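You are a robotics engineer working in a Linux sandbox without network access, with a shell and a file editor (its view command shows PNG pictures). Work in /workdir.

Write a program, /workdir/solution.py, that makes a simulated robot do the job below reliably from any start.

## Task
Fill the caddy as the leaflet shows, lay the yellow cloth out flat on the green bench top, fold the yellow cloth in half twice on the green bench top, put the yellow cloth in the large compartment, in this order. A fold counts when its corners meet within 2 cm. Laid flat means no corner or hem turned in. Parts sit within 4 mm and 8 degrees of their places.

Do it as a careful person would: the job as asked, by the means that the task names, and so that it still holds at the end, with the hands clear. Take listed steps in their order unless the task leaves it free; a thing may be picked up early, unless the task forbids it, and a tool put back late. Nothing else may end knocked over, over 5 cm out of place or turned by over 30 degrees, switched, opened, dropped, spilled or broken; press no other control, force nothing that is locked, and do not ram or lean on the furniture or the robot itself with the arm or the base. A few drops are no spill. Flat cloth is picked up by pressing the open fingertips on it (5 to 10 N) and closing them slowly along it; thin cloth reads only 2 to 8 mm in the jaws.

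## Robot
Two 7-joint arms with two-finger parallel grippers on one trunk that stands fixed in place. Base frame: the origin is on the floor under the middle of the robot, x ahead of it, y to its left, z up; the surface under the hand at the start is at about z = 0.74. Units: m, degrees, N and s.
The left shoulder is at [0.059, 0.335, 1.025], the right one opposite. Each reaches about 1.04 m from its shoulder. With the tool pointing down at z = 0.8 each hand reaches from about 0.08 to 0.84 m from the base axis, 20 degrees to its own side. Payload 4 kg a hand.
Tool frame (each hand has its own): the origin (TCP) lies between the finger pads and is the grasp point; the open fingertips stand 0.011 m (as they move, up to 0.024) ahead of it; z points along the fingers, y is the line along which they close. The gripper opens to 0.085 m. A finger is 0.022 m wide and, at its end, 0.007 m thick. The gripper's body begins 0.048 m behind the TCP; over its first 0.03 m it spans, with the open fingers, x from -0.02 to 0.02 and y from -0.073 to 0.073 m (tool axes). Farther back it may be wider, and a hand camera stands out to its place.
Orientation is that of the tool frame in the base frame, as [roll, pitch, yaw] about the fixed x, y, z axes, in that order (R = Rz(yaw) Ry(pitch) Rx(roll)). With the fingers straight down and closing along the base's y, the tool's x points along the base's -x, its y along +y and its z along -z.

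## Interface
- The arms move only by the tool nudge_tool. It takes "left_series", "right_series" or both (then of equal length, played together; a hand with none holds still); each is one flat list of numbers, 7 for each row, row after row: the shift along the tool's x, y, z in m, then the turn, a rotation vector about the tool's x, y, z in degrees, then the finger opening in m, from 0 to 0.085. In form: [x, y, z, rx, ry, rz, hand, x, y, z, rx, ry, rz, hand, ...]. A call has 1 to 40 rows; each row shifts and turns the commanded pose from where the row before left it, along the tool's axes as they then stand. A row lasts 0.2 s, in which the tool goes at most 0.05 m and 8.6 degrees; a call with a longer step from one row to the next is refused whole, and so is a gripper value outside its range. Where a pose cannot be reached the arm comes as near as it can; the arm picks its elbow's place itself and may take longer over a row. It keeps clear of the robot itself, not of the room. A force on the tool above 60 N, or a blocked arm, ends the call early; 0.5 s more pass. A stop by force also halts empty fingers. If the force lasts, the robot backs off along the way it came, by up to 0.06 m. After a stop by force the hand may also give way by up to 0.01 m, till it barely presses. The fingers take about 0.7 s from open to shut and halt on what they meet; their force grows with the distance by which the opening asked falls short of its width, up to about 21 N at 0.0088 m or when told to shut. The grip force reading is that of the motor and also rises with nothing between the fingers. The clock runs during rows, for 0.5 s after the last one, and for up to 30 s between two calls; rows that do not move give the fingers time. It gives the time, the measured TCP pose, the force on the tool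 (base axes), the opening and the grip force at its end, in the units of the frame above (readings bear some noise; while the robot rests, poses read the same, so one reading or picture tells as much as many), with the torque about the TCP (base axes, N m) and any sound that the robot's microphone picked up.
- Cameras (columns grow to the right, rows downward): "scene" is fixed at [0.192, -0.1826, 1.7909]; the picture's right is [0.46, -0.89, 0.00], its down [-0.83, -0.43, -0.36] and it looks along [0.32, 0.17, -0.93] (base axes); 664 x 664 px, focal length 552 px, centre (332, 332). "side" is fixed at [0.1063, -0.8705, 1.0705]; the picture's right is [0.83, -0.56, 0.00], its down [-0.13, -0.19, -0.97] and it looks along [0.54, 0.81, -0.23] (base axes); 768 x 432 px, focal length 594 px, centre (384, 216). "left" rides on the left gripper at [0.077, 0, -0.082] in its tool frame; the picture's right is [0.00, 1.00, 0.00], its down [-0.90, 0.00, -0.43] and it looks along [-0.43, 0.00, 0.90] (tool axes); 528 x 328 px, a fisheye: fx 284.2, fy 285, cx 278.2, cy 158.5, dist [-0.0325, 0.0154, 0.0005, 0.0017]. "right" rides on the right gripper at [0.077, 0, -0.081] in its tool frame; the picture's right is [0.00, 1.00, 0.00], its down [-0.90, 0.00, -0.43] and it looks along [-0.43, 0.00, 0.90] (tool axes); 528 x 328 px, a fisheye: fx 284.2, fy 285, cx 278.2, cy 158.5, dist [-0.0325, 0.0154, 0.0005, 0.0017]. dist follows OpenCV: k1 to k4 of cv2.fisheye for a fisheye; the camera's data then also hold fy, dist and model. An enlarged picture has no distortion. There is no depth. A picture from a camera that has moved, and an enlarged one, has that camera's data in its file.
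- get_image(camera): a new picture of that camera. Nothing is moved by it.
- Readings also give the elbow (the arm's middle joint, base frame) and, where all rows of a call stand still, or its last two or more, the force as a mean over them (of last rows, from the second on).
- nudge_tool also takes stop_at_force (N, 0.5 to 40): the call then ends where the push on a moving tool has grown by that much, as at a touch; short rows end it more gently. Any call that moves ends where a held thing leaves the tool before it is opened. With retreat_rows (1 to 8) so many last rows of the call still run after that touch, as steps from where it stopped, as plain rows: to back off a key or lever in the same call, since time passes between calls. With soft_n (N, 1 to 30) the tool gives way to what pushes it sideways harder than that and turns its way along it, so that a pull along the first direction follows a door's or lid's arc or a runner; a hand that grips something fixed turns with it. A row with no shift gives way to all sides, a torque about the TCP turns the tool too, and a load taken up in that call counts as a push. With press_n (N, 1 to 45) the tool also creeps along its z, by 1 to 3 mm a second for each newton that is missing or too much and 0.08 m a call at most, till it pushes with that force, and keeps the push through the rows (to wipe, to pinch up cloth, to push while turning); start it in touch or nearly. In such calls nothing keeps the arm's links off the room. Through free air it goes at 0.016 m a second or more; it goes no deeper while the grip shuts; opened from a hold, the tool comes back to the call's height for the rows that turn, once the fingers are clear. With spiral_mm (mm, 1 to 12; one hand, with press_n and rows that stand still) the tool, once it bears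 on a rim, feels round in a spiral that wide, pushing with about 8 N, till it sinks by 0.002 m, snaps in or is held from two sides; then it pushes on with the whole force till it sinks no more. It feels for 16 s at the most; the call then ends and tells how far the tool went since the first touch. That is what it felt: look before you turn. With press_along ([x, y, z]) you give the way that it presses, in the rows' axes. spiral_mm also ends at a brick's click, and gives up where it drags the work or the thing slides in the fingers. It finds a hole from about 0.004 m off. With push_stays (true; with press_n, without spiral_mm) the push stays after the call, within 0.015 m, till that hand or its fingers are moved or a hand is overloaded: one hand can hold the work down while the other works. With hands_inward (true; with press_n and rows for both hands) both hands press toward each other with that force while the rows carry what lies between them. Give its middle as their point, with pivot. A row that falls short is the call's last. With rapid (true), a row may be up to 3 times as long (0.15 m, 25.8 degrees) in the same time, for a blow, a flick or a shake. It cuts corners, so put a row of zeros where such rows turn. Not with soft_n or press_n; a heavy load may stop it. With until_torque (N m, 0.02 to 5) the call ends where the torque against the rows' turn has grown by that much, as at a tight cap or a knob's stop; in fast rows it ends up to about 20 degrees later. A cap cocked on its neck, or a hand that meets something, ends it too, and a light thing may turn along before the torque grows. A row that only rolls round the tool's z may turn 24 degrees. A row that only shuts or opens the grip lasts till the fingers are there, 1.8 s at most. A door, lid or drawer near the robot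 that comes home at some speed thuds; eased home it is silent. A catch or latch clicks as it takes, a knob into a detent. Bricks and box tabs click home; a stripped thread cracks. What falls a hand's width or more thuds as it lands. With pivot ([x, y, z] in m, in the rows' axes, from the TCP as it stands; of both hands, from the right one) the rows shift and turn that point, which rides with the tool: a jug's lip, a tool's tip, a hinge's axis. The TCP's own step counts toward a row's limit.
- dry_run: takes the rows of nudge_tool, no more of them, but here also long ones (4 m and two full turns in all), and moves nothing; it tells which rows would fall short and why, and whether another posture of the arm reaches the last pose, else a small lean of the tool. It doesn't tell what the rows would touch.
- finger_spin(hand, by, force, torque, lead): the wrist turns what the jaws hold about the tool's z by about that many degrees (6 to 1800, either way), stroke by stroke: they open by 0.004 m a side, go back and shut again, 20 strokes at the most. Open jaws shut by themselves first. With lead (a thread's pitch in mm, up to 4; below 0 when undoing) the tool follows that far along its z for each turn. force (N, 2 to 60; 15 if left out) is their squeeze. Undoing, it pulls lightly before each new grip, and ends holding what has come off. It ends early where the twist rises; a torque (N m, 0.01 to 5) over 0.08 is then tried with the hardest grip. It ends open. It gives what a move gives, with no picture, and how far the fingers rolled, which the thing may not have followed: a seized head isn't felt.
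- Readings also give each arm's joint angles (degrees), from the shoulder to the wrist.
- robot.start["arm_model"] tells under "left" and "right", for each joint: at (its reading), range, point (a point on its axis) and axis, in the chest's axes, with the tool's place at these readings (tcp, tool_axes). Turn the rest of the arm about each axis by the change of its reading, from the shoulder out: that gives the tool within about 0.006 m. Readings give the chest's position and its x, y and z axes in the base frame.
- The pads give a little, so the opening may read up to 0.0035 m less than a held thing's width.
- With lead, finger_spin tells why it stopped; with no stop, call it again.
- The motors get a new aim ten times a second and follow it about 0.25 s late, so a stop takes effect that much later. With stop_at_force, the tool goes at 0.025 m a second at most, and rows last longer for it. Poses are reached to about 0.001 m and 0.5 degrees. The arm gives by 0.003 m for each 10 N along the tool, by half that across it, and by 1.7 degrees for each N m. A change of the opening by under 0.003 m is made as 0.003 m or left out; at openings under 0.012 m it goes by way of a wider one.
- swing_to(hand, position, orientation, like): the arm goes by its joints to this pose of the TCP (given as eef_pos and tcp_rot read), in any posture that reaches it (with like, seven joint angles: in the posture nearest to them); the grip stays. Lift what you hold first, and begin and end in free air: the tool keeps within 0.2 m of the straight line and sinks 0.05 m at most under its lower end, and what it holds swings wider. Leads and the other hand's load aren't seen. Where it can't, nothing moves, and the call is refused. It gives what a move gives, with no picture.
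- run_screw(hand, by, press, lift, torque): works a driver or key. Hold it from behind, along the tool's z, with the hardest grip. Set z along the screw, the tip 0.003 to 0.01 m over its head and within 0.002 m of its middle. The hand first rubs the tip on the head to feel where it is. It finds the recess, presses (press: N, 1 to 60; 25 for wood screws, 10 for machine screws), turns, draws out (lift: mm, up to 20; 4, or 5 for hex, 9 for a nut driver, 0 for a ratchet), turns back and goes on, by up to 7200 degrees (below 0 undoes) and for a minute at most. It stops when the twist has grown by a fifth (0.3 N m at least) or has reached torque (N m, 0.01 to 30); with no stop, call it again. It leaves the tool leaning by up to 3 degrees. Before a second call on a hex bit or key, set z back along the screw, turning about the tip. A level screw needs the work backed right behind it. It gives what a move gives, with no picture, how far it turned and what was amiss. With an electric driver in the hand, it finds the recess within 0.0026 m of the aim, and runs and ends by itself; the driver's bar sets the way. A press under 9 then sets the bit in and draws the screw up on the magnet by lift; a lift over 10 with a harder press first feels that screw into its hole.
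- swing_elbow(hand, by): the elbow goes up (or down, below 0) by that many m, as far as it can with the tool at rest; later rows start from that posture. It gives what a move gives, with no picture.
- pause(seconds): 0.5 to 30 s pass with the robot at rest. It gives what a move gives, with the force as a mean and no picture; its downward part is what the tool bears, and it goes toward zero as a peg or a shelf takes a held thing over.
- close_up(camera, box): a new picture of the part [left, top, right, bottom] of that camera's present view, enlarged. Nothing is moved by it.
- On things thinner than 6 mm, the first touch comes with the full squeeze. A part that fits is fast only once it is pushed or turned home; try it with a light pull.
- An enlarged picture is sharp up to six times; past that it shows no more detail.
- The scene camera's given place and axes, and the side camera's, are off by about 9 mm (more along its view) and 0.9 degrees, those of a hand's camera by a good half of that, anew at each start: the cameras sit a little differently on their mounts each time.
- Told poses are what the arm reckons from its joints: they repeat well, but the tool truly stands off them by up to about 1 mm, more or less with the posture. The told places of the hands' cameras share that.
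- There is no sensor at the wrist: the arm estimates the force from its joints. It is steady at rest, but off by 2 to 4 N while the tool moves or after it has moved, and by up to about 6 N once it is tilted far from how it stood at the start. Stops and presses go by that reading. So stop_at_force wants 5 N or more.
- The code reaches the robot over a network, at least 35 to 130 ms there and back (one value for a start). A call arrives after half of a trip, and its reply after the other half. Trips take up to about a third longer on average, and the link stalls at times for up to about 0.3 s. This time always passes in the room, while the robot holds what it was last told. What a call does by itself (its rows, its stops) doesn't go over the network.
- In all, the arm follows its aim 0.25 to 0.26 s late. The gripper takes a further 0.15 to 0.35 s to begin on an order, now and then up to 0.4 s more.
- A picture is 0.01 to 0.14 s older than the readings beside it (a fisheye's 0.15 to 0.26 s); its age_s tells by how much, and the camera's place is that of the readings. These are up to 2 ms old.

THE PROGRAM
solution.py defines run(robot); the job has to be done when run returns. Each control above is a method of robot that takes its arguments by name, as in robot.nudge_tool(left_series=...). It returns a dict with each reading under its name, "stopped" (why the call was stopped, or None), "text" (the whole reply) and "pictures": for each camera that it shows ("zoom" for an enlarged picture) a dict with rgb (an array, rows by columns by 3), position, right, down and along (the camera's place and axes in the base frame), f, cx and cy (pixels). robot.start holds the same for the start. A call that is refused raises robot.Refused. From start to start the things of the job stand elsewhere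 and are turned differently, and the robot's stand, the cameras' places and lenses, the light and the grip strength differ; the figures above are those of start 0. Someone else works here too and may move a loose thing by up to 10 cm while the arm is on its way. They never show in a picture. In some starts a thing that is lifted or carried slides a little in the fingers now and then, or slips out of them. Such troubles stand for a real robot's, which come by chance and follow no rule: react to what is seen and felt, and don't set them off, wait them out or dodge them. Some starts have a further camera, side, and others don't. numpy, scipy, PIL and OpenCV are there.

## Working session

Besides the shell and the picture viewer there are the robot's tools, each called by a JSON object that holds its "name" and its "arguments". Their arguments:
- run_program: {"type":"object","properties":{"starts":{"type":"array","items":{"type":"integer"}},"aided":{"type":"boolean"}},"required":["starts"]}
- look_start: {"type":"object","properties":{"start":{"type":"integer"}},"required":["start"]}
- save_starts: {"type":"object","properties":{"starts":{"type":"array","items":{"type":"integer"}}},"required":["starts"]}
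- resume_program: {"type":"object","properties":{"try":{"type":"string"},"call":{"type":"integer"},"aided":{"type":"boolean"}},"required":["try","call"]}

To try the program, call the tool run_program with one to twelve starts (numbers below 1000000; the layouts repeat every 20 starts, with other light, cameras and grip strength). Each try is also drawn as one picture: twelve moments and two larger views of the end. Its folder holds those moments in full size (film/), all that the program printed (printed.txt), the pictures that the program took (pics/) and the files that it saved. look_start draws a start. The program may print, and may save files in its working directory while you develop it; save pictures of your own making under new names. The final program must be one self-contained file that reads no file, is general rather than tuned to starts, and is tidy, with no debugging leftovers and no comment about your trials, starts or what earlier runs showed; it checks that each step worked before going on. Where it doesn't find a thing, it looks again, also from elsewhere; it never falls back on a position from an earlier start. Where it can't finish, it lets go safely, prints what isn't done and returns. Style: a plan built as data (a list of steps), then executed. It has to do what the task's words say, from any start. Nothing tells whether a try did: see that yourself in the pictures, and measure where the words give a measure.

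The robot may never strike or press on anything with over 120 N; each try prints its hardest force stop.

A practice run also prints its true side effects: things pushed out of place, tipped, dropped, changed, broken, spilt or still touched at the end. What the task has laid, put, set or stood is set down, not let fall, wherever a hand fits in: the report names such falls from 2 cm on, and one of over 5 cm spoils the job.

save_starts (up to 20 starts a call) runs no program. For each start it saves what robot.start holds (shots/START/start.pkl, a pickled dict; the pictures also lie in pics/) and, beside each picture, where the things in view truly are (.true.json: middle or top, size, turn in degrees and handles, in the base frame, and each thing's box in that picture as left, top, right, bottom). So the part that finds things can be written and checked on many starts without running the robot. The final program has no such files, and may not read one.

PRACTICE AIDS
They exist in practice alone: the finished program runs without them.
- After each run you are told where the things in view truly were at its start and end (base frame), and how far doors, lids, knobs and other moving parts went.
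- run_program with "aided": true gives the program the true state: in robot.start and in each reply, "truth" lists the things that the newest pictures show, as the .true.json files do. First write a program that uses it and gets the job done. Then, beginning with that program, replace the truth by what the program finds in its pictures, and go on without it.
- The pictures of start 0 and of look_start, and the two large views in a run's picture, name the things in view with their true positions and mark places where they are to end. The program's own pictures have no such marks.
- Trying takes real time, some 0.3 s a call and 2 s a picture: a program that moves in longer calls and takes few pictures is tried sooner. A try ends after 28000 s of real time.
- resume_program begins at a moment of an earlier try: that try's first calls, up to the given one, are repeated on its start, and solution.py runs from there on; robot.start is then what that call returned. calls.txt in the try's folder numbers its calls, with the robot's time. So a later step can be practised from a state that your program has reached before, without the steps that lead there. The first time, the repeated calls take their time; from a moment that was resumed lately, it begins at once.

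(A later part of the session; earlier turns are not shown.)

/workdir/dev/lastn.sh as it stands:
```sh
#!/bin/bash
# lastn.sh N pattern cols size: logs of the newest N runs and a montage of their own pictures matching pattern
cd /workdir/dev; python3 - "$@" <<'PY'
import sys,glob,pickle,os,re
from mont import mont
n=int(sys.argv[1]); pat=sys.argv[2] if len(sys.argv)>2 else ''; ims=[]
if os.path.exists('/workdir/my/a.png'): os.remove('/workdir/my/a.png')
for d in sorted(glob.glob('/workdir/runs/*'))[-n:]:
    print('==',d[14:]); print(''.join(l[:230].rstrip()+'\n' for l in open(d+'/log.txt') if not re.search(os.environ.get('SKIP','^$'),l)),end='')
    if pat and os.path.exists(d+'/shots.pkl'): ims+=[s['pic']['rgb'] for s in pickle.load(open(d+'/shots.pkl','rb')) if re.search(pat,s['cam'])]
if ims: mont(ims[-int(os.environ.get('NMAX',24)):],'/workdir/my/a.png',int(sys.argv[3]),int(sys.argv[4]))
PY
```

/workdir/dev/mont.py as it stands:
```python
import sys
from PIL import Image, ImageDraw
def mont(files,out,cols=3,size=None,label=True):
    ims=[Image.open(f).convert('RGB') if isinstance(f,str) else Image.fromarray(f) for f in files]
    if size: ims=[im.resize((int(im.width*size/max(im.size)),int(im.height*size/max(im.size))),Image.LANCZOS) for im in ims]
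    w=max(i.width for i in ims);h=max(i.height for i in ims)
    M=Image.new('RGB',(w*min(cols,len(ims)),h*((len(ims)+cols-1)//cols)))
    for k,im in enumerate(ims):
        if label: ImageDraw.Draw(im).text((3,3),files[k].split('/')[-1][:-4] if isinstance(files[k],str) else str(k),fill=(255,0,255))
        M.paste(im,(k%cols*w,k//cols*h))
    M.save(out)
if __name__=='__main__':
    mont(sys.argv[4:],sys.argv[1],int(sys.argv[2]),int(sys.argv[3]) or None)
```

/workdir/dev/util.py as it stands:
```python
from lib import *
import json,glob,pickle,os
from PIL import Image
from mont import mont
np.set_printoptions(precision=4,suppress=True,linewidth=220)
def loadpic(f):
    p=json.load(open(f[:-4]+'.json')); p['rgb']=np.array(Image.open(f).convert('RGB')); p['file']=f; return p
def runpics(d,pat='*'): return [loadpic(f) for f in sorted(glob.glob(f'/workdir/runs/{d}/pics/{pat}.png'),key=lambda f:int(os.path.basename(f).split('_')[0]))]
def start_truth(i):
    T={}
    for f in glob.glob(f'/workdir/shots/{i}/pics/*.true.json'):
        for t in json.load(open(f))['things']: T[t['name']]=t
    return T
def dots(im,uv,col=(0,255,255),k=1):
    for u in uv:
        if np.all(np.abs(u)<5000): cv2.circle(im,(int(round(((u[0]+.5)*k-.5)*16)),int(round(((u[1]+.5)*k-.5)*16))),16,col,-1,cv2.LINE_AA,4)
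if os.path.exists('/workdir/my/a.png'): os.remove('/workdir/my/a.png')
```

{"name": "run_program", "arguments": {"starts": [21,22,23,24,25,26,27,30,31,32,34,35], "aided": true}}

```text
start 21: the program ran to its end; ended at 671 s after 290 calls; force stops 0; side effects: none; picture: runs/047_start21/film.png
truly, at the start (base frame, m): wooden caddy middle [0.545, -0.225, 0.755], turned -17.0 degrees; divider middle [0.344, 0.277, 0.758], turned -97.0 degrees; cream shoe brush middle [0.54, 0.05, 0.759], turned 87.0 degrees; black shoe brush middle [0.375, 0.109, 0.759], turned 164.0 degrees; round dauber middle [0.487, 0.207, 0.758], turned 11.0 degrees; red wax tin middle [0.355, 0.504, 0.752], turned -139.0 degrees; yellow cloth middle [0.608, 0.293, 0.762], its own corners [[0.59, 0.291, 0.741], [0.63, 0.202, 0.742], [0.544, 0.363, 0.753], [0.584, 0.399, 0.742]], 18% lying open; green bench top top [0.63, 0.0, 0.74], turned -90.0 degrees; large compartment top [0.562, -0.168, 0.746], turned -17.0 degrees; shoe care set leaflet middle [0.824, 0.038, 0.873], turned -88.0 degrees
truly, at the end (base frame, m): wooden caddy middle [0.546, -0.227, 0.755], turned -17.0 degrees; divider middle [0.532, -0.278, 0.764], turned 163.0 degrees; cream shoe brush middle [0.492, -0.304, 0.765], turned -17.0 degrees; black shoe brush middle [0.478, -0.352, 0.765], turned 164.0 degrees; round dauber middle [0.586, -0.331, 0.764], turned -55.0 degrees; red wax tin middle [0.573, -0.381, 0.758], turned 113.0 degrees; yellow cloth middle [0.507, 0.267, 0.748], its own corners [[0.416, 0.136, 0.741], [0.54, 0.25, 0.745], [0.547, 0.427, 0.745], [0.622, 0.221, 0.753]], 51% lying open; green bench top top [0.63, 0.0, 0.74], turned -90.0 degrees; large compartment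 top [0.563, -0.171, 0.746], turned -17.0 degrees; shoe care set leaflet middle [0.824, 0.038, 0.873], turned -88.0 degrees
dauber: it is not where it was
dauber: it is not where it was
the cloth does not come to lie flat

start 22: the program ran to its end; ended at 241 s after 150 calls; force stops 0; side effects: none; picture: runs/047_start22/film.png
truly, at the start (base frame, m): wooden caddy middle [0.426, -0.244, 0.755], turned 64.0 degrees; divider middle [0.369, 0.212, 0.758], turned -70.0 degrees; cream shoe brush middle [0.225, 0.081, 0.759], turned -91.0 degrees; black shoe brush middle [0.323, 0.056, 0.759], turned -178.0 degrees; round dauber middle [0.47, 0.406, 0.758], turned -27.0 degrees; red wax tin middle [0.274, 0.501, 0.752], turned 154.0 degrees; yellow cloth middle [0.497, 0.27, 0.757], its own corners [[0.524, 0.268, 0.741], [0.511, 0.145, 0.746], [0.447, 0.297, 0.753], [0.545, 0.389, 0.741]], 22% lying open; green bench top top [0.53, 0.0, 0.74], turned -90.0 degrees; large compartment top [0.373, -0.219, 0.746], turned 64.0 degrees; shoe care set leaflet middle [0.753, -0.013, 0.873], turned -91.0 degrees
truly, at the end (base frame, m): wooden caddy middle [0.426, -0.244, 0.755], turned 64.0 degrees; divider middle [0.473, -0.266, 0.764], turned -116.0 degrees; cream shoe brush middle [0.493, -0.31, 0.765], turned -116.0 degrees; black shoe brush middle [0.471, -0.054, 0.757], turned 149.0 degrees; round dauber middle [0.47, 0.406, 0.758], turned -27.0 degrees; red wax tin middle [0.274, 0.501, 0.752], turned 154.0 degrees; yellow cloth middle [0.497, 0.27, 0.757], its own corners [[0.524, 0.268, 0.741], [0.511, 0.145, 0.746], [0.447, 0.297, 0.753], [0.545, 0.389, 0.741]], 22% lying open; green bench top top [0.53, 0.0, 0.74], turned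 -90.0 degrees; large compartment top [0.373, -0.218, 0.746], turned 64.0 degrees; shoe care set leaflet middle [0.753, -0.013, 0.873], turned -91.0 degrees
black brush: it slipped out of the fingers
black brush: the fingers did not get hold of it
black brush: it is not where it was
black brush: it is not where it was
black brush: it is not where it was
black brush: the fingers did not get hold of it
black brush: it is not where it was
black brush: the fingers did not get hold of it
black brush: it is not where it was
black brush: it is not where it was
the black brush does not get into its place

start 23: the program ran to its end; ended at 605 s after 242 calls; force stops 0; side effects: none; picture: runs/047_start23/film.png
truly, at the start (base frame, m): wooden caddy middle [0.516, -0.3, 0.755], turned 158.0 degrees; divider middle [0.319, 0.284, 0.758], turned -90.0 degrees; cream shoe brush middle [0.546, 0.038, 0.759], turned 131.0 degrees; black shoe brush middle [0.368, -0.038, 0.759], turned -179.0 degrees; round dauber middle [0.454, 0.315, 0.758], turned 78.0 degrees; red wax tin middle [0.361, 0.136, 0.752], turned -157.0 degrees; yellow cloth middle [0.606, 0.237, 0.759], its own corners [[0.608, 0.243, 0.741], [0.596, 0.123, 0.744], [0.642, 0.346, 0.762], [0.615, 0.354, 0.742]], 22% lying open; green bench top top [0.63, 0.0, 0.74], turned -90.0 degrees; large compartment top [0.494, -0.354, 0.746], turned 158.0 degrees; shoe care set leaflet middle [0.835, -0.065, 0.873], turned -88.0 degrees
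truly, at the end (base frame, m): wooden caddy middle [0.518, -0.298, 0.755], turned 158.0 degrees; divider middle [0.539, -0.25, 0.764], turned 158.0 degrees; cream shoe brush middle [0.579, -0.228, 0.765], turned 158.0 degrees; black shoe brush middle [0.6, -0.179, 0.765], turned 158.0 degrees; round dauber middle [0.488, -0.191, 0.764], turned 32.0 degrees; red wax tin middle [0.509, -0.141, 0.758], turned -175.0 degrees; yellow cloth middle [0.58, 0.084, 0.746], its own corners [[0.444, -0.045, 0.755], [0.659, 0.064, 0.75], [0.652, 0.262, 0.745], [0.643, 0.012, 0.741]], 47% lying open; green bench top top [0.63, 0.0, 0.74], turned -90.0 degrees; large compartment top [0.496, -0.353, 0.746], turned 158.0 degrees; shoe care set leaflet middle [0.835, -0.065, 0.873], turned -88.0 degrees
the cloth does not come to lie flat

start 24: the program ran to its end; ended at 331 s after 170 calls; force stops 0; side effects: polish cloth is still touched; picture: runs/047_start24/film.png
truly, at the start (base frame, m): wooden caddy middle [0.527, -0.278, 0.755], turned -108.0 degrees; divider middle [0.335, 0.296, 0.758], turned -75.0 degrees; cream shoe brush middle [0.571, 0.109, 0.759], turned -140.0 degrees; black shoe brush middle [0.465, -0.034, 0.759], turned -154.0 degrees; round dauber middle [0.42, 0.352, 0.758], turned 33.0 degrees; red wax tin middle [0.488, 0.202, 0.752], turned 8.0 degrees; yellow cloth middle [0.638, 0.288, 0.759], its own corners [[0.618, 0.305, 0.741], [0.627, 0.179, 0.743], [0.754, 0.353, 0.749], [0.637, 0.409, 0.742]], 24% lying open; green bench top top [0.63, 0.0, 0.74], turned -90.0 degrees; large compartment top [0.583, -0.297, 0.746], turned -108.0 degrees; shoe care set leaflet middle [0.85, -0.01, 0.873], turned -91.0 degrees
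truly, at the end (base frame, m): wooden caddy middle [0.527, -0.276, 0.755], turned -109.0 degrees; divider middle [0.479, -0.258, 0.764], turned -109.0 degrees; cream shoe brush middle [0.452, -0.219, 0.765], turned -109.0 degrees; black shoe brush middle [0.404, -0.202, 0.765], turned -109.0 degrees; round dauber middle [0.421, -0.313, 0.764], turned 8.0 degrees; red wax tin middle [0.374, -0.296, 0.758], turned -20.0 degrees; yellow cloth middle [0.521, 0.21, 0.765], its own corners [[0.473, 0.111, 0.771], [0.521, 0.132, 0.741], [0.647, 0.267, 0.741], [0.535, 0.311, 0.769]], 31% lying open; green bench top top [0.63, 0.0, 0.74], turned -90.0 degrees; large compartment top [0.583, -0.295, 0.746], turned -109.0 degrees; shoe care set leaflet middle [0.85, -0.01, 0.873], turned -91.0 degrees
cloth: the fingers did not get hold of it
the left arm cannot reach [0.65  0.234 1.018]

start 25: the program ran to its end; ended at 361 s after 169 calls; force stops 0; side effects: polish cloth is still touched; picture: runs/047_start25/film.png
truly, at the start (base frame, m): wooden caddy middle [0.418, -0.523, 0.755], turned -146.0 degrees; divider middle [0.271, 0.152, 0.758], turned -96.0 degrees; cream shoe brush middle [0.409, -0.051, 0.759], turned 18.0 degrees; black shoe brush middle [0.399, 0.128, 0.759], turned 69.0 degrees; round dauber middle [0.237, -0.037, 0.758], turned 106.0 degrees; red wax tin middle [0.269, 0.315, 0.752], turned 5.0 degrees; yellow cloth middle [0.506, 0.153, 0.761], its own corners [[0.505, 0.169, 0.741], [0.49, 0.051, 0.743], [0.631, 0.134, 0.741], [0.509, 0.293, 0.742]], 28% lying open; green bench top top [0.53, -0.15, 0.74], turned -90.0 degrees; large compartment top [0.452, -0.571, 0.746], turned -146.0 degrees; shoe care set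 leaflet middle [0.748, -0.258, 0.873], turned -91.0 degrees
truly, at the end (base frame, m): wooden caddy middle [0.419, -0.516, 0.755], turned -146.0 degrees; divider middle [0.391, -0.473, 0.764], turned -146.0 degrees; cream shoe brush middle [0.395, -0.426, 0.765], turned 34.0 degrees; black shoe brush middle [0.365, -0.383, 0.765], turned -146.0 degrees; round dauber middle [0.313, -0.48, 0.764], turned -11.0 degrees; red wax tin middle [0.285, -0.44, 0.758], turned -58.0 degrees; yellow cloth middle [0.221, 0.25, 1.011], its own corners [[0.17, 0.094, 0.997], [0.179, 0.365, 0.978], [0.209, 0.361, 0.948], [0.215, 0.155, 0.886]], 18% lying open; green bench top top [0.53, -0.15, 0.74], turned -90.0 degrees; large compartment top [0.452, -0.565, 0.746], turned -146.0 degrees
cloth: it slipped out of the fingers
the right arm cannot reach [0.512 0.065 0.77 ]

start 26: the program ran to its end; ended at 586 s after 259 calls; force stops 0; side effects: none; picture: runs/047_start26/film.png
truly, at the start (base frame, m): wooden caddy middle [0.641, -0.394, 0.755], turned -4.0 degrees; divider middle [0.452, 0.169, 0.758], turned -109.0 degrees; cream shoe brush middle [0.584, 0.347, 0.759], turned -99.0 degrees; black shoe brush middle [0.701, -0.064, 0.759], turned -90.0 degrees; round dauber middle [0.623, 0.014, 0.758], turned 80.0 degrees; red wax tin middle [0.419, 0.379, 0.752], turned 139.0 degrees; yellow cloth middle [0.674, 0.165, 0.763], its own corners [[0.662, 0.178, 0.741], [0.679, 0.072, 0.742], [0.613, 0.201, 0.741], [0.651, 0.268, 0.742]], 19% lying open; green bench top top [0.68, -0.1, 0.74], turned -90.0 degrees; large compartment top [0.645, -0.335, 0.746], turned -4.0 degrees
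truly, at the end (base frame, m): wooden caddy middle [0.641, -0.394, 0.755], turned -4.0 degrees; divider middle [0.638, -0.446, 0.764], turned 176.0 degrees; cream shoe brush middle [0.605, -0.48, 0.765], turned 176.0 degrees; black shoe brush middle [0.601, -0.533, 0.765], turned 176.0 degrees; round dauber middle [0.703, -0.487, 0.764], turned 48.0 degrees; red wax tin middle [0.699, -0.54, 0.758], turned 21.0 degrees; yellow cloth middle [0.609, 0.028, 0.748], its own corners [[0.621, -0.076, 0.741], [0.586, -0.087, 0.741], [0.443, 0.072, 0.75], [0.677, 0.181, 0.745]], 56% lying open; green bench top top [0.68, -0.1, 0.74], turned -90.0 degrees; large compartment top [0.646, -0.335, 0.746], turned -4.0 degrees; shoe care set leaflet middle [0.884, -0.139, 0.873], turned -89.0 degrees
red tin: it is not where it was
cloth: the fingers did not get hold of it
cloth: it slipped out of the fingers
cloth: the right hand did not get there
cloth: the right hand did not get there
the cloth does not come to lie flat

start 27: the program ran to its end; ended at 691 s after 276 calls; force stops 0; side effects: none; picture: runs/047_start27/film.png
truly, at the start (base frame, m): wooden caddy middle [0.634, -0.155, 0.755], turned 9.0 degrees; divider middle [0.409, 0.334, 0.758], turned -89.0 degrees; cream shoe brush middle [0.526, 0.325, 0.759], turned -16.0 degrees; black shoe brush middle [0.636, 0.493, 0.759], turned 177.0 degrees; round dauber middle [0.547, 0.156, 0.758], turned -104.0 degrees; red wax tin middle [0.359, 0.349, 0.752], turned 160.0 degrees; yellow cloth middle [0.661, 0.291, 0.762], its own corners [[0.645, 0.314, 0.741], [0.663, 0.2, 0.742], [0.606, 0.305, 0.756], [0.615, 0.394, 0.741]], 19% lying open; green bench top top [0.68, 0.05, 0.74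], turned -90.0 degrees; large compartment top [0.625, -0.096, 0.746], turned 9.0 degrees
truly, at the end (base frame, m): wooden caddy middle [0.636, -0.154, 0.755], turned 9.0 degrees; divider middle [0.645, -0.205, 0.764], turned 9.0 degrees; cream shoe brush middle [0.622, -0.247, 0.765], turned -171.0 degrees; black shoe brush middle [0.63, -0.297, 0.765], turned 9.0 degrees; round dauber middle [0.718, -0.23, 0.764], turned -123.0 degrees; red wax tin middle [0.726, -0.28, 0.758], turned 139.0 degrees; yellow cloth middle [0.52, 0.296, 0.743], its own corners [[0.383, 0.16, 0.743], [0.606, 0.186, 0.741], [0.661, 0.44, 0.741], [0.422, 0.396, 0.744]], 90% lying open; green bench top top [0.68, 0.05, 0.74], turned -90.0 degrees; large compartment top [0.627, -0.096, 0.746], turned 9.0 degrees
cloth: the fingers did not get hold of it
the cloth does not come to lie flat

start 30: the program ran to its end; ended at 49 s after 33 calls; force stops 0; side effects: none; picture: runs/047_start30/film.png
truly, at the start (base frame, m): wooden caddy middle [0.669, -0.366, 0.755], turned 106.0 degrees; divider middle [0.5, 0.29, 0.758], turned -91.0 degrees; cream shoe brush middle [0.653, 0.084, 0.759], turned -56.0 degrees; black shoe brush middle [0.427, 0.089, 0.759], turned 68.0 degrees; round dauber middle [0.449, 0.325, 0.758], turned -161.0 degrees; red wax tin middle [0.375, 0.386, 0.752], turned -176.0 degrees; yellow cloth middle [0.633, 0.39, 0.76], its own corners [[0.624, 0.398, 0.741], [0.639, 0.264, 0.742], [0.581, 0.394, 0.755], [0.59, 0.495, 0.741]], 23% lying open; green bench top top [0.68, 0.05, 0.74], turned -90.0 degrees; large compartment top [0.612, -0.382, 0.746], turned 106.0 degrees
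truly, at the end (base frame, m): wooden caddy middle [0.669, -0.366, 0.755], turned 106.0 degrees; divider middle [0.501, 0.284, 0.758], turned -91.0 degrees; cream shoe brush middle [0.653, 0.084, 0.759], turned -56.0 degrees; black shoe brush middle [0.427, 0.089, 0.759], turned 68.0 degrees; round dauber middle [0.449, 0.325, 0.758], turned -161.0 degrees; red wax tin middle [0.375, 0.386, 0.752], turned -176.0 degrees; yellow cloth middle [0.633, 0.39, 0.76], its own corners [[0.624, 0.398, 0.741], [0.639, 0.264, 0.742], [0.581, 0.394, 0.755], [0.59, 0.495, 0.741]], 23% lying open; green bench top top [0.68, 0.05, 0.74], turned -90.0 degrees; large compartment top [0.612, -0.382, 0.746], turned 106.0 degrees; shoe care set leaflet middle [0.86, 0.042, 0.873], turned -102.0 degrees
the right arm cannot reach [0.502 0.225 0.91 ]

start 31: the program ran to its end; ended at 657 s after 274 calls; force stops 0; side effects: none; picture: runs/047_start31/film.png
truly, at the start (base frame, m): wooden caddy middle [0.471, -0.528, 0.755], turned 65.0 degrees; divider middle [0.266, 0.101, 0.758], turned -99.0 degrees; cream shoe brush middle [0.426, -0.169, 0.759], turned -79.0 degrees; black shoe brush middle [0.305, -0.064, 0.759], turned -12.0 degrees; round dauber middle [0.44, 0.214, 0.758], turned 63.0 degrees; red wax tin middle [0.48, 0.025, 0.752], turned -126.0 degrees; yellow cloth middle [0.55, 0.234, 0.76], its own corners [[0.534, 0.249, 0.741], [0.546, 0.14, 0.742], [0.53, 0.33, 0.76], [0.524, 0.332, 0.741]], 19% lying open; green bench top top [0.53, -0.1, 0.74], turned -90.0 degrees; large compartment top [0.417, -0.503, 0.746], turned 65.0 degrees; shoe care set leaflet middle [0.723, -0.061, 0.873], turned -99.0 degrees
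truly, at the end (base frame, m): wooden caddy middle [0.466, -0.526, 0.755], turned 65.0 degrees; divider middle [0.513, -0.547, 0.764], turned -115.0 degrees; cream shoe brush middle [0.535, -0.589, 0.765], turned -114.0 degrees; black shoe brush middle [0.581, -0.613, 0.765], turned -115.0 degrees; round dauber middle [0.576, -0.502, 0.764], turned -17.0 degrees; red wax tin middle [0.623, -0.522, 0.758], turned 177.0 degrees; yellow cloth middle [0.393, 0.202, 0.742], its own corners [[0.345, 0.391, 0.741], [0.22, 0.161, 0.741], [0.453, 0.013, 0.741], [0.578, 0.257, 0.741]], 94% lying open; green bench top top [0.53, -0.1, 0.74], turned -90.0 degrees; large compartment top [0.413, -0.501, 0.746], turned 65.0 degrees
black brush: it is not where it was
black brush: it slipped out of the fingers
cloth: the fingers did not get hold of it
the cloth does not come to lie flat

start 32: the program ran to its end; ended at 248 s after 174 calls; force stops 0; side effects: none; picture: runs/047_start32/film.png
truly, at the start (base frame, m): wooden caddy middle [0.668, -0.271, 0.755], turned 169.0 degrees; divider middle [0.518, 0.286, 0.758], turned -96.0 degrees; cream shoe brush middle [0.58, 0.045, 0.759], turned -135.0 degrees; black shoe brush middle [0.55, 0.532, 0.759], turned -50.0 degrees; round dauber middle [0.638, 0.413, 0.758], turned -78.0 degrees; red wax tin middle [0.641, 0.341, 0.752], turned -168.0 degrees; yellow cloth middle [0.738, 0.338, 0.759], its own corners [[0.718, 0.355, 0.741], [0.727, 0.229, 0.743], [0.854, 0.403, 0.749], [0.737, 0.459, 0.742]], 24% lying open; green bench top top [0.73, 0.05, 0.74], turned -90.0 degrees; large compartment top [0.657, -0.328, 0.746], turned 169.0 degrees
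truly, at the end (base frame, m): wooden caddy middle [0.668, -0.268, 0.755], turned 169.0 degrees; divider middle [0.679, -0.217, 0.764], turned -11.0 degrees; cream shoe brush middle [0.643, -0.007, 0.757], turned 161.0 degrees; black shoe brush middle [0.55, 0.532, 0.759], turned -50.0 degrees; round dauber middle [0.638, 0.413, 0.758], turned -78.0 degrees; red wax tin middle [0.641, 0.341, 0.752], turned -168.0 degrees; yellow cloth middle [0.738, 0.338, 0.759], its own corners [[0.718, 0.355, 0.741], [0.727, 0.229, 0.743], [0.854, 0.403, 0.749], [0.737, 0.459, 0.742]], 24% lying open; green bench top top [0.73, 0.05, 0.74], turned -90.0 degrees; large compartment top [0.657, -0.326, 0.746], turned 169.0 degrees; shoe care set leaflet middle [0.946, 0.137, 0.873], turned -95.0 degrees
cream brush: it slipped out of the fingers
cream brush: the fingers did not get hold of it
cream brush: the fingers did not get hold of it
cream brush: the fingers did not get hold of it
cream brush: the fingers did not get hold of it
cream brush: the fingers did not get hold of it
cream brush: the fingers did not get hold of it
cream brush: the fingers did not get hold of it
cream brush: the fingers did not get hold of it
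cream brush: the fingers did not get hold of it
the cream brush does not get into its place

start 34: the program ran to its end; ended at 646 s after 253 calls; force stops 0; side effects: none; picture: runs/047_start34/film.png
truly, at the start (base frame, m): wooden caddy middle [0.56, -0.269, 0.755], turned -118.0 degrees; divider middle [0.44, 0.359, 0.758], turned -98.0 degrees; cream shoe brush middle [0.553, 0.068, 0.759], turned 125.0 degrees; black shoe brush middle [0.518, 0.298, 0.759], turned -97.0 degrees; round dauber middle [0.484, 0.185, 0.758], turned 17.0 degrees; red wax tin middle [0.378, 0.358, 0.752], turned -162.0 degrees; yellow cloth middle [0.746, 0.346, 0.76], its own corners [[0.718, 0.352, 0.741], [0.755, 0.258, 0.742], [0.758, 0.422, 0.744], [0.704, 0.443, 0.742]], 26% lying open; green bench top top [0.68, 0.0, 0.74], turned -90.0 degrees; large compartment top [0.612, -0.297, 0.746], turned -118.0 degrees
truly, at the end (base frame, m): wooden caddy middle [0.557, -0.269, 0.755], turned -118.0 degrees; divider middle [0.511, -0.245, 0.764], turned -118.0 degrees; cream shoe brush middle [0.492, -0.202, 0.765], turned 62.0 degrees; black shoe brush middle [0.447, -0.179, 0.765], turned -118.0 degrees; round dauber middle [0.445, -0.288, 0.764], turned -13.0 degrees; red wax tin middle [0.402, -0.265, 0.758], turned 169.0 degrees; yellow cloth middle [0.541, 0.323, 0.743], its own corners [[0.437, 0.252, 0.741], [0.652, 0.16, 0.746], [0.702, 0.44, 0.744], [0.479, 0.463, 0.741]], 88% lying open; green bench top top [0.68, 0.0, 0.74], turned -90.0 degrees; large compartment top [0.609, -0.297, 0.746], turned -118.0 degrees
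red tin: it is not where it was
the cloth does not come to lie flat

start 35: the program ran to its end; ended at 444 s after 226 calls; force stops 0; side effects: polish cloth is still touched; picture: runs/047_start35/film.png
truly, at the start (base frame, m): wooden caddy middle [0.634, -0.445, 0.755], turned -85.0 degrees; divider middle [0.412, 0.203, 0.758], turned -91.0 degrees; cream shoe brush middle [0.511, -0.099, 0.759], turned -40.0 degrees; black shoe brush middle [0.699, -0.168, 0.759], turned -29.0 degrees; round dauber middle [0.667, 0.251, 0.758], turned 39.0 degrees; red wax tin middle [0.624, 0.06, 0.752], turned -45.0 degrees; yellow cloth middle [0.699, 0.174, 0.761], its own corners [[0.69, 0.192, 0.741], [0.679, 0.078, 0.742], [0.656, 0.202, 0.768], [0.714, 0.285, 0.741]], 21% lying open; green bench top top [0.73, -0.1, 0.74], turned -90.0 degrees; large compartment top [0.693, -0.44, 0.746], turned -85.0 degrees
truly, at the end (base frame, m): wooden caddy middle [0.634, -0.446, 0.755], turned -85.0 degrees; divider middle [0.583, -0.45, 0.764], turned -85.0 degrees; cream shoe brush middle [0.544, -0.424, 0.765], turned -85.0 degrees; black shoe brush middle [0.493, -0.428, 0.765], turned -85.0 degrees; round dauber middle [0.552, -0.522, 0.764], turned -48.0 degrees; red wax tin middle [0.502, -0.525, 0.758], turned -76.0 degrees; yellow cloth middle [0.632, 0.309, 0.922], its own corners [[0.65, 0.253, 0.744], [0.621, 0.259, 0.873], [0.633, 0.334, 1.085], [0.633, 0.336, 0.859]], 11% lying open; green bench top top [0.73, -0.1, 0.74], turned -90.0 degrees; large compartment top [0.693, -0.441, 0.746], turned -85.0 degrees
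divider: it slipped out of the fingers
divider: it slipped out of the fingers
the left arm cannot reach [0.584 0.081 0.937]
```

```bash
cd /workdir/dev; SKIP='examine|pre |picked|hover|foot |SEATED|set |home|pairs|laid|move \[' ./lastn.sh 12 | cut -c1-150
```

```text
== 047_start21
[328] FILLED 179
[336] SEE 0 cover 0.17 size [198.  97.] flaw 0.119  | open 0.18 top 0.795 d 98 183 55 108 86 202
[336] flip 180
[347]   lifted [0.0066] [0.0035]
[374] SEE 1 cover 0.31 size [283. 141.] flaw 0.117  | open 0.33 top 0.774 d 128 174 71 170 240 126
[374] flip 0
[387]   lifted [0.0028] [0.0028]
[410] SEE 2 cover 0.52 size [340. 181.] flaw 0.078  | open 0.52 top 0.778 d 127 135 187 196 91 309
[430]   lifted [0.0059, 0.0035] [0.0032, 0.0032]
[460] SEE 3 cover 0.51 size [274. 217.] flaw 0.090  | open 0.5 top 0.778 d 32 166 255 170 196 182
[477]   lifted [0.0024, 0.0021] [0.0024, 0.0021]
[505] SEE 4 cover 0.78 size [296. 264.] flaw 0.077  | open 0.78 top 0.772 d 268 151 232 234 339 285
[520]   lifted [0.0056, 0.0021] [0.0035, 0.0021]
[526] taut False 0.195 0.216 [array([-0.6, -2.1,  2.4]), array([ 2.1, -0.8, -2.8])]
[552] SEE 5 cover 0.83 size [295. 263.] flaw 0.039  | open 0.82 top 0.763 d 249 197 274 196 337 317
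[568]   lifted [0.0028, 0.0028] [0.0028, 0.0024]
[594] SEE 6 cover 0.82 size [295. 268.] flaw 0.043  | open 0.82 top 0.769 d 258 173 231 258 337 309
[594] no move for 0.29
[612]   lifted [0.0024, 0.0021] [0.0024, 0.0021]
[641] SEE 7 cover 0.88 size [299. 278.] flaw 0.063  | open 0.86 top 0.761 d 247 197 259 263 362 317
[641] no move for 0.36
[641] flip 0
[652]   lifted [0.0024] [0.0024]
[671] TROUBLE the cloth does not come to lie flat
== 047_start22
[126]   ! 75 nudge_tool stopped in row 12 (right hand): the held thing left the tool; the commanded pose is now the measured one {}
[126] LOST 0.0
[126]  right pos [ 0.4415 -0.1523  0.8457] h 119.0 err [0. 0. 0.] F [-1.6  2.1  0.7] w 0.0 q [ 54.  37.  47. 107. -36.  54. -50.]
[126] {'name': 'black shoe brush', 'centre': [0.466, -0.06, 0.757], 'size': [0.12, 0.035, 0.038], 'yaw': 148.0, 'tilt': 95, 'foot_top_z': [0.738, 0.77
[241] TROUBLE the black brush does not get into its place
== 047_start23
[236] FILLED 130
[245] SEE 0 cover 0.21 size [230. 104.] flaw 0.127  | open 0.22 top 0.805 d 121 228 35 111 110 232
[245] flip 0
[257]   lifted [0.0043] [0.0028]
[282] SEE 1 cover 0.33 size [308. 133.] flaw 0.100  | open 0.35 top 0.765 d 82 238 264 54 317 30
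[301]   lifted [0.0069, 0.0036] [0.0041, 0.0036]
[336] SEE 2 cover 0.27 size [315. 133.] flaw 0.119  | open 0.27 top 0.771 d 72 248 260 76 316 31
[336] flip 0
[350]   lifted [0.002] [0.002]
[374] SEE 3 cover 0.53 size [388. 206.] flaw 0.088  | open 0.54 top 0.765 d 275 269 286 251 393 29
[393]   lifted [0.0071, 0.0032] [0.0048, 0.0032]
[428] SEE 4 cover 0.47 size [373. 188.] flaw 0.102  | open 0.49 top 0.765 d 220 262 263 214 367 10
[446]   lifted [0.0032, 0.0041] [0.0032, 0.0041]
[477] SEE 5 cover 0.44 size [353. 191.] flaw 0.090  | open 0.45 top 0.769 d 243 209 232 216 356 32
[477] flip 180
[490]   lifted [0.006] [0.006]
[514] SEE 6 cover 0.43 size [339. 174.] flaw 0.091  | open 0.44 top 0.769 d 227 192 253 168 335 76
[532]   lifted [0.0069, 0.0048] [0.0036, 0.0048]
[564] SEE 7 cover 0.43 size [351. 178.] flaw 0.088  | open 0.45 top 0.766 d 213 219 262 174 334 54
[584]   lifted [0.006, 0.0015] [0.0036, 0.0015]
[592] taut True 0.184 0.201 [array([-1.6,  3.7,  2.4]), array([-2.6, -3.4,  1.9])]
[605] TROUBLE the cloth does not come to lie flat
== 047_start24
[243] FILLED 137
[248] SEE 0 cover 0.23 size [212. 155.] flaw 0.121  | open 0.24 top 0.8 d 126 216 130 106 144 230
[248] flip 0
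[260]   lifted [0.008] [0.0044]
[284] SEE 1 cover 0.42 size [286. 168.] flaw 0.111  | open 0.41 top 0.771 d 41 173 171 214 207 209
[301]   lifted [0.0027, 0.0] [0.0027, 0.0]
[304] MISHAP the fingers did not get hold of it
[312] SEE 2 cover 0.40 size [289. 163.] flaw 0.107  | open 0.4 top 0.772 d 47 156 168 212 202 194
[331]   lifted [0.0071, 0.0032] [0.0032, 0.0032]
[331] TROUBLE the left arm cannot reach [0.65  0.234 1.018]
== 047_start25
[248] FILLED 130
[257] SEE 0 cover 0.28 size [202. 201.] flaw 0.117  | open 0.28 top 0.804 d 119 164 200 124 131 243
[257] flip 0
[270]   lifted [0.0012] [0.0012]
[275]   ! 139 nudge_tool stopped in row 20 (left hand): the held thing left the tool; the commanded pose is now the measured one {}
[290] MISHAP it slipped out of the fingers
[294] SEE 1 cover 0.33 size [292. 166.] flaw 0.104  | open 0.29 top 0.804 d 204 87 73 197 264 33
[294] flip 180
[306]   lifted [0.0065] [0.0015]
[335] SEE 2 cover 0.36 size [306. 152.] flaw 0.119  | open 0.37 top 0.773 d 244 103 168 204 305 188
[335] no move for 1.18
[353]   lifted [0.0024, 0.0024] [0.0024, 0.0024]
[361] taut False 0.207 0.216 [array([-0.5, -1.1,  1. ]), array([-0.7, -0.7,  1. ])]
[361] TROUBLE the right arm cannot reach [0.512 0.065 0.77 ]
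== 047_start26
[283] FILLED 157
[294] SEE 0 cover 0.17 size [199. 106.] flaw 0.114  | open 0.19 top 0.799 d 107 145 77 91 54 198
[294] flip 0
[305]   lifted [0.0065] [0.0029]
[328] SEE 1 cover 0.39 size [290. 143.] flaw 0.094  | open 0.41 top 0.772 d 46 292 86 166 248 209
[344]   ! 179 nudge_tool stopped in row 4 (left hand): the held thing left the tool; the commanded pose is now the measured one {}
[344]   lifted [0.0, 0.0032] [0.0, 0.0032]
[348] MISHAP the fingers did not get hold of it
[355] SEE 2 cover 0.41 size [290. 149.] flaw 0.093  | open 0.42 top 0.77 d 40 281 84 162 244 198
[371]   lifted [0.0022, 0.0083] [0.0022, 0.0083]
[398] SEE 3 cover 0.49 size [282. 223.] flaw 0.112  | open 0.49 top 0.779 d 60 201 207 216 152 271
[416]   lifted [0.0061, 0.0025] [0.0029, 0.0025]
[425] taut False 0.174 0.216 [array([-0.4,  1.9,  0.4]), array([-0.7, -1.7,  0.2])]
[450] SEE 4 cover 0.54 size [267. 249.] flaw 0.104  | open 0.54 top 0.776 d 37 247 263 249 216 245
[467]   lifted [0.0014, 0.0029] [0.0014, 0.0029]
[479]   ! 227 nudge_tool stopped in row 29 (left hand): the held thing left the tool; the commanded pose is now the measured one {}
[486] MISHAP it slipped out of the fingers
[499] SEE 5 cover 0.54 size [286. 236.] flaw 0.109  | open 0.54 top 0.772 d 36 233 217 245 204 244
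[520]   lifted [0.004, 0.0025] [0.004, 0.0025]
[528] taut False 0.171 0.215 [array([-2.8,  1. , -0.6]), array([-0.9, -1.6, -0.3])]
[557] SEE 6 cover 0.57 size [259. 257.] flaw 0.101  | open 0.56 top 0.769 d 37 214 258 263 232 283
[570] MISHAP the right hand did not get there
[577] SEE 7 cover 0.56 size [259. 256.] flaw 0.108  | open 0.56 top 0.769 d 37 214 258 263 232 283
[586] MISHAP the right hand did not get there
[586] TROUBLE the cloth does not come to lie flat
== 047_start27
[316] FILLED 163
[325] SEE 0 cover 0.18 size [194. 111.] flaw 0.118  | open 0.19 top 0.807 d 115 120 91 85 43 200
[325] flip 180
[336]   lifted [0.0056] [0.0024]
[364] SEE 1 cover 0.41 size [296. 181.] flaw 0.104  | open 0.41 top 0.773 d 160 165 140 118 240 157
[382]   lifted [0.0104, 0.0052] [0.0104, 0.0024]
[421] SEE 2 cover 0.71 size [275. 271.] flaw 0.061  | open 0.72 top 0.768 d 272 236 123 215 258 319
[443]   lifted [0.0024, 0.0] [0.0024, 0.0]
[447] MISHAP the fingers did not get hold of it
[455] SEE 3 cover 0.69 size [264. 263.] flaw 0.049  | open 0.69 top 0.777 d 256 202 125 214 261 287
[473]   lifted [0.0068, 0.0028] [0.0028, 0.0024]
[480] taut False 0.174 0.216 [array([-0.5,  3.1, -0.7]), array([-4.2, -5. ,  1.4])]
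[506] SEE 4 cover 0.69 size [274. 254.] flaw 0.060  | open 0.69 top 0.767 d 186 166 159 220 229 281
[524]   lifted [0.0024, 0.0032] [0.0024, 0.0032]
[559] SEE 5 cover 0.75 size [283. 264.] flaw 0.043  | open 0.76 top 0.766 d 269 253 208 241 352 331
[559] no move for 0.64
[559] flip 180
[571]   lifted [0.0028] [0.0028]
[595] SEE 6 cover 0.40 size [258. 210.] flaw 0.122  | open 0.4 top 0.769 d 57 181 160 81 187 127
[614]   lifted [0.0024, 0.0024] [0.0024, 0.0024]
[621] taut False 0.144 0.214 [array([-0.9,  0.4, -2.3]), array([-3.2, -4.1,  1.8])]
[650] SEE 7 cover 0.74 size [294. 266.] flaw 0.067  | open 0.73 top 0.763 d 153 188 247 283 325 263
[667]   lifted [0.0028, 0.002] [0.0028, 0.002]
[673] taut False 0.208 0.215 [array([-3.8, -2.7,  1.2]), array([ 0.2,  1.5, -2. ])]
[691] TROUBLE the cloth does not come to lie flat
== 047_start30
[47]   ! 31 nudge_tool stopped in row 5 (right hand): the held thing left the tool; the commanded pose is now the measured one {}
[47] LOST 0.0
[47]  right pos [0.5024 0.2247 0.8652] h 89.1 err [0. 0. 0.] F [1.2 0.4 0.1] w 0.0 q [  54.   69.   20.   21.  -19.   91. -138.]
[47] {'name': 'divider', 'centre': [0.501, 0.284, 0.758], 'size': [0.214, 0.008, 0.036], 'yaw': -91.0, 'tilt': 0, 'foot_top_z': [0.74, 0.776]}
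[49] TROUBLE the right arm cannot reach [0.502 0.225 0.91 ]
== 047_start31
[157]   ! 83 nudge_tool stopped in row 4 (right hand): the held thing left the tool; the commanded pose is now the measured one {}
[157] LOST 0.0
[157]  right pos [ 0.3731 -0.0695  0.8452] h 163.1 err [0. 0. 0.] F [0.2 1.3 0.4] w 0.0 q [ 51.  29.  16. 111. -12.  41. -45.]
[157] {'name': 'black shoe brush', 'centre': [0.362, -0.042, 0.759], 'size': [0.12, 0.035, 0.038], 'yaw': -12.0, 'tilt': 0, 'foot_top_z': [0.74, 0.778
[306] FILLED 162
[314] SEE 0 cover 0.18 size [196. 109.] flaw 0.130  | open 0.19 top 0.799 d 110 192 20 84 83 193
[314] flip 0
[326]   lifted [0.0037] [0.0037]
[350] SEE 1 cover 0.45 size [297. 195.] flaw 0.107  | open 0.45 top 0.768 d 193 281 67 224 283 223
[368]   lifted [0.0051, 0.0031] [0.0024, 0.0031]
[373] taut False 0.205 0.215 [array([-1.5,  5.2, -2.5]), array([-0.9, -4.4, -1.8])]
[395] SEE 2 cover 0.71 size [300. 237.] flaw 0.047  | open 0.7 top 0.769 d 201 274 145 271 333 309
[413]   lifted [0.0024, 0.0024] [0.0024, 0.0024]
[419] taut False 0.192 0.216 [array([-1.4,  1.7, -0.3]), array([-2.5, -2.9, -0.1])]
[448] SEE 3 cover 0.83 size [308. 265.] flaw 0.042  | open 0.81 top 0.772 d 252 283 188 269 380 318
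[466]   lifted [0.0017, 0.0024] [0.0017, 0.0024]
[476] taut True 0.177 0.196 [array([-2.9, -4. , -0.6]), array([ 0.7,  0.9, -0.8])]
[512] SEE 4 cover 0.90 size [294. 291.] flaw 0.034  | open 0.88 top 0.768 d 247 286 289 212 353 373
[536]   lifted [0.002, 0.002] [0.002, 0.002]
[542] taut False 0.208 0.213 [array([-1.7,  3.9, -0.4]), array([-1.2, -1.5, -1.5])]
[564] SEE 5 cover 0.93 size [297. 297.] flaw 0.054  | open 0.92 top 0.764 d 286 289 228 243 411 316
[581]   lifted [0.0017, 0.0024] [0.0017, 0.0024]
[586] taut False 0.207 0.216 [array([-1.6, -2.4, -1.4]), array([-1. , -1.2, -0.6])]
[608] SEE 6 cover 0.95 size [297. 296.] flaw 0.024  | open 0.94 top 0.759 d 263 284 273 228 373 367
[608] smooth [183, 183, 191, 200]
[634] SEE 7 cover 0.98 size [300. 296.] flaw 0.009  | open 0.97 top 0.751 d 286 289 274 276 398 398
[652]   lifted [0.0, 0.0024] [0.0, 0.0024]
[657] MISHAP the fingers did not get hold of it
[657] TROUBLE the cloth does not come to lie flat
== 047_start32
[87]   ! 53 nudge_tool stopped in row 10 (right hand): the held thing left the tool; the commanded pose is now the measured one {}
[87] LOST 0.0
[87]  right pos [ 0.6789 -0.1334  0.8463] h -176.5 err [0. 0. 0.] F [ 1.9  0.8 -1.8] w 0.0 q [ 13.  55.  -7.  56.   2.  67. -14.]
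[87] {'name': 'cream shoe brush', 'centre': [0.636, -0.029, 0.757], 'size': [0.12, 0.035, 0.038], 'yaw': 162.0, 'tilt': 95, 'foot_top_z': [0.738, 0.77
[248] TROUBLE the cream brush does not get into its place
== 047_start34
[236] FILLED 137
[241] SEE 0 cover 0.24 size [192. 135.] flaw 0.121  | open 0.26 top 0.803 d 101 164 58 92 81 192
[241] flip 0
[253]   lifted [0.0032] [0.0027]
[281] SEE 1 cover 0.53 size [297. 199.] flaw 0.093  | open 0.52 top 0.781 d 79 229 143 237 226 283
[281] no move for 0.42
[299]   lifted [0.0032, 0.0019] [0.0032, 0.0019]
[306] taut False 0.183 0.216 [array([-0.9,  4.1, -0.7]), array([-2.3, -0.4,  1.4])]
[340] SEE 2 cover 0.86 size [295. 285.] flaw 0.039  | open 0.85 top 0.763 d 242 238 202 267 365 303
[357]   lifted [0.0081, 0.0019] [0.0024, 0.0019]
[392] SEE 3 cover 0.78 size [289. 287.] flaw 0.065  | open 0.77 top 0.771 d 264 277 184 199 342 297
[413]   lifted [0.0024, 0.0067] [0.0024, 0.0027]
[420] taut True 0.187 0.209 [array([-0.9,  5.4, -0.8]), array([-3. , -3.2,  0.7])]
[441] SEE 4 cover 0.91 size [296. 293.] flaw 0.032  | open 0.9 top 0.764 d 283 225 200 265 349 333
[441] no move for 1.04
[441] no move for 0.71
[441] no move for 0.67
[461]   lifted [0.0024, 0.0019] [0.0024, 0.0019]
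[496] SEE 5 cover 0.92 size [300. 297.] flaw 0.030  | open 0.89 top 0.761 d 266 256 186 265 366 317
[496] no move for 0.54
[518]   lifted [0.0024, 0.0019] [0.0024, 0.0019]
[547] SEE 6 cover 0.87 size [296. 276.] flaw 0.030  | open 0.86 top 0.768 d 242 279 227 220 336 346
[565]   lifted [0.0024, 0.0027] [0.0024, 0.0027]
[604] SEE 7 cover 0.90 size [298. 297.] flaw 0.040  | open 0.87 top 0.765 d 270 248 212 265 379 320
[604] no move for 0.6
[628]   lifted [0.0084, 0.0027] [0.0084, 0.0024]
[646] TROUBLE the cloth does not come to lie flat
== 047_start35
[59]   ! 31 nudge_tool stopped in row 7 (right hand): the held thing left the tool; the commanded pose is now the measured one {}
[59] LOST 0.0
[59]  right pos [0.4399 0.1182 0.8346] h -89.5 err [0. 0. 0.] F [0.1 1.8 3.2] w 0.0 q [ 37.  51. -26.  73.  25.  61.  24.]
[59] {'name': 'divider', 'centre': [0.426, 0.149, 0.758], 'size': [0.214, 0.008, 0.036], 'yaw': -89.0, 'tilt': 0, 'foot_top_z': [0.74, 0.776]}
[106]   ! 56 nudge_tool stopped in row 7 (right hand): the held thing left the tool; the commanded pose is now the measured one {}
[106] LOST 0.0
[106]  right pos [0.4504 0.0796 0.8359] h -88.4 err [0. 0. 0.] F [-0.3  3.6  1.4] w 0.0 q [ 36.  47. -21.  79.  20.  56.  30.]
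[106] {'name': 'divider', 'centre': [0.439, 0.105, 0.758], 'size': [0.214, 0.008, 0.036], 'yaw': -89.0, 'tilt': 0, 'foot_top_z': [0.74, 0.776]}
[374] FILLED 202
[383] SEE 0 cover 0.20 size [217. 116.] flaw 0.115  | open 0.22 top 0.8 d 114 134 97 96 43 210
[383] flip 0
[396]   lifted [0.008] [0.0032]
[420] SEE 1 cover 0.29 size [281. 131.] flaw 0.115  | open 0.3 top 0.788 d 81 250 63 137 197 199
[420] flip 180
[432]   lifted [0.0024] [0.002]
[444] TROUBLE the left arm cannot reach [0.584 0.081 0.937]
```

```bash
cd /workdir/dev
python3 sheets.py 047_start21,047_start31,047_start34 6 330
```

```text
(no output)
```

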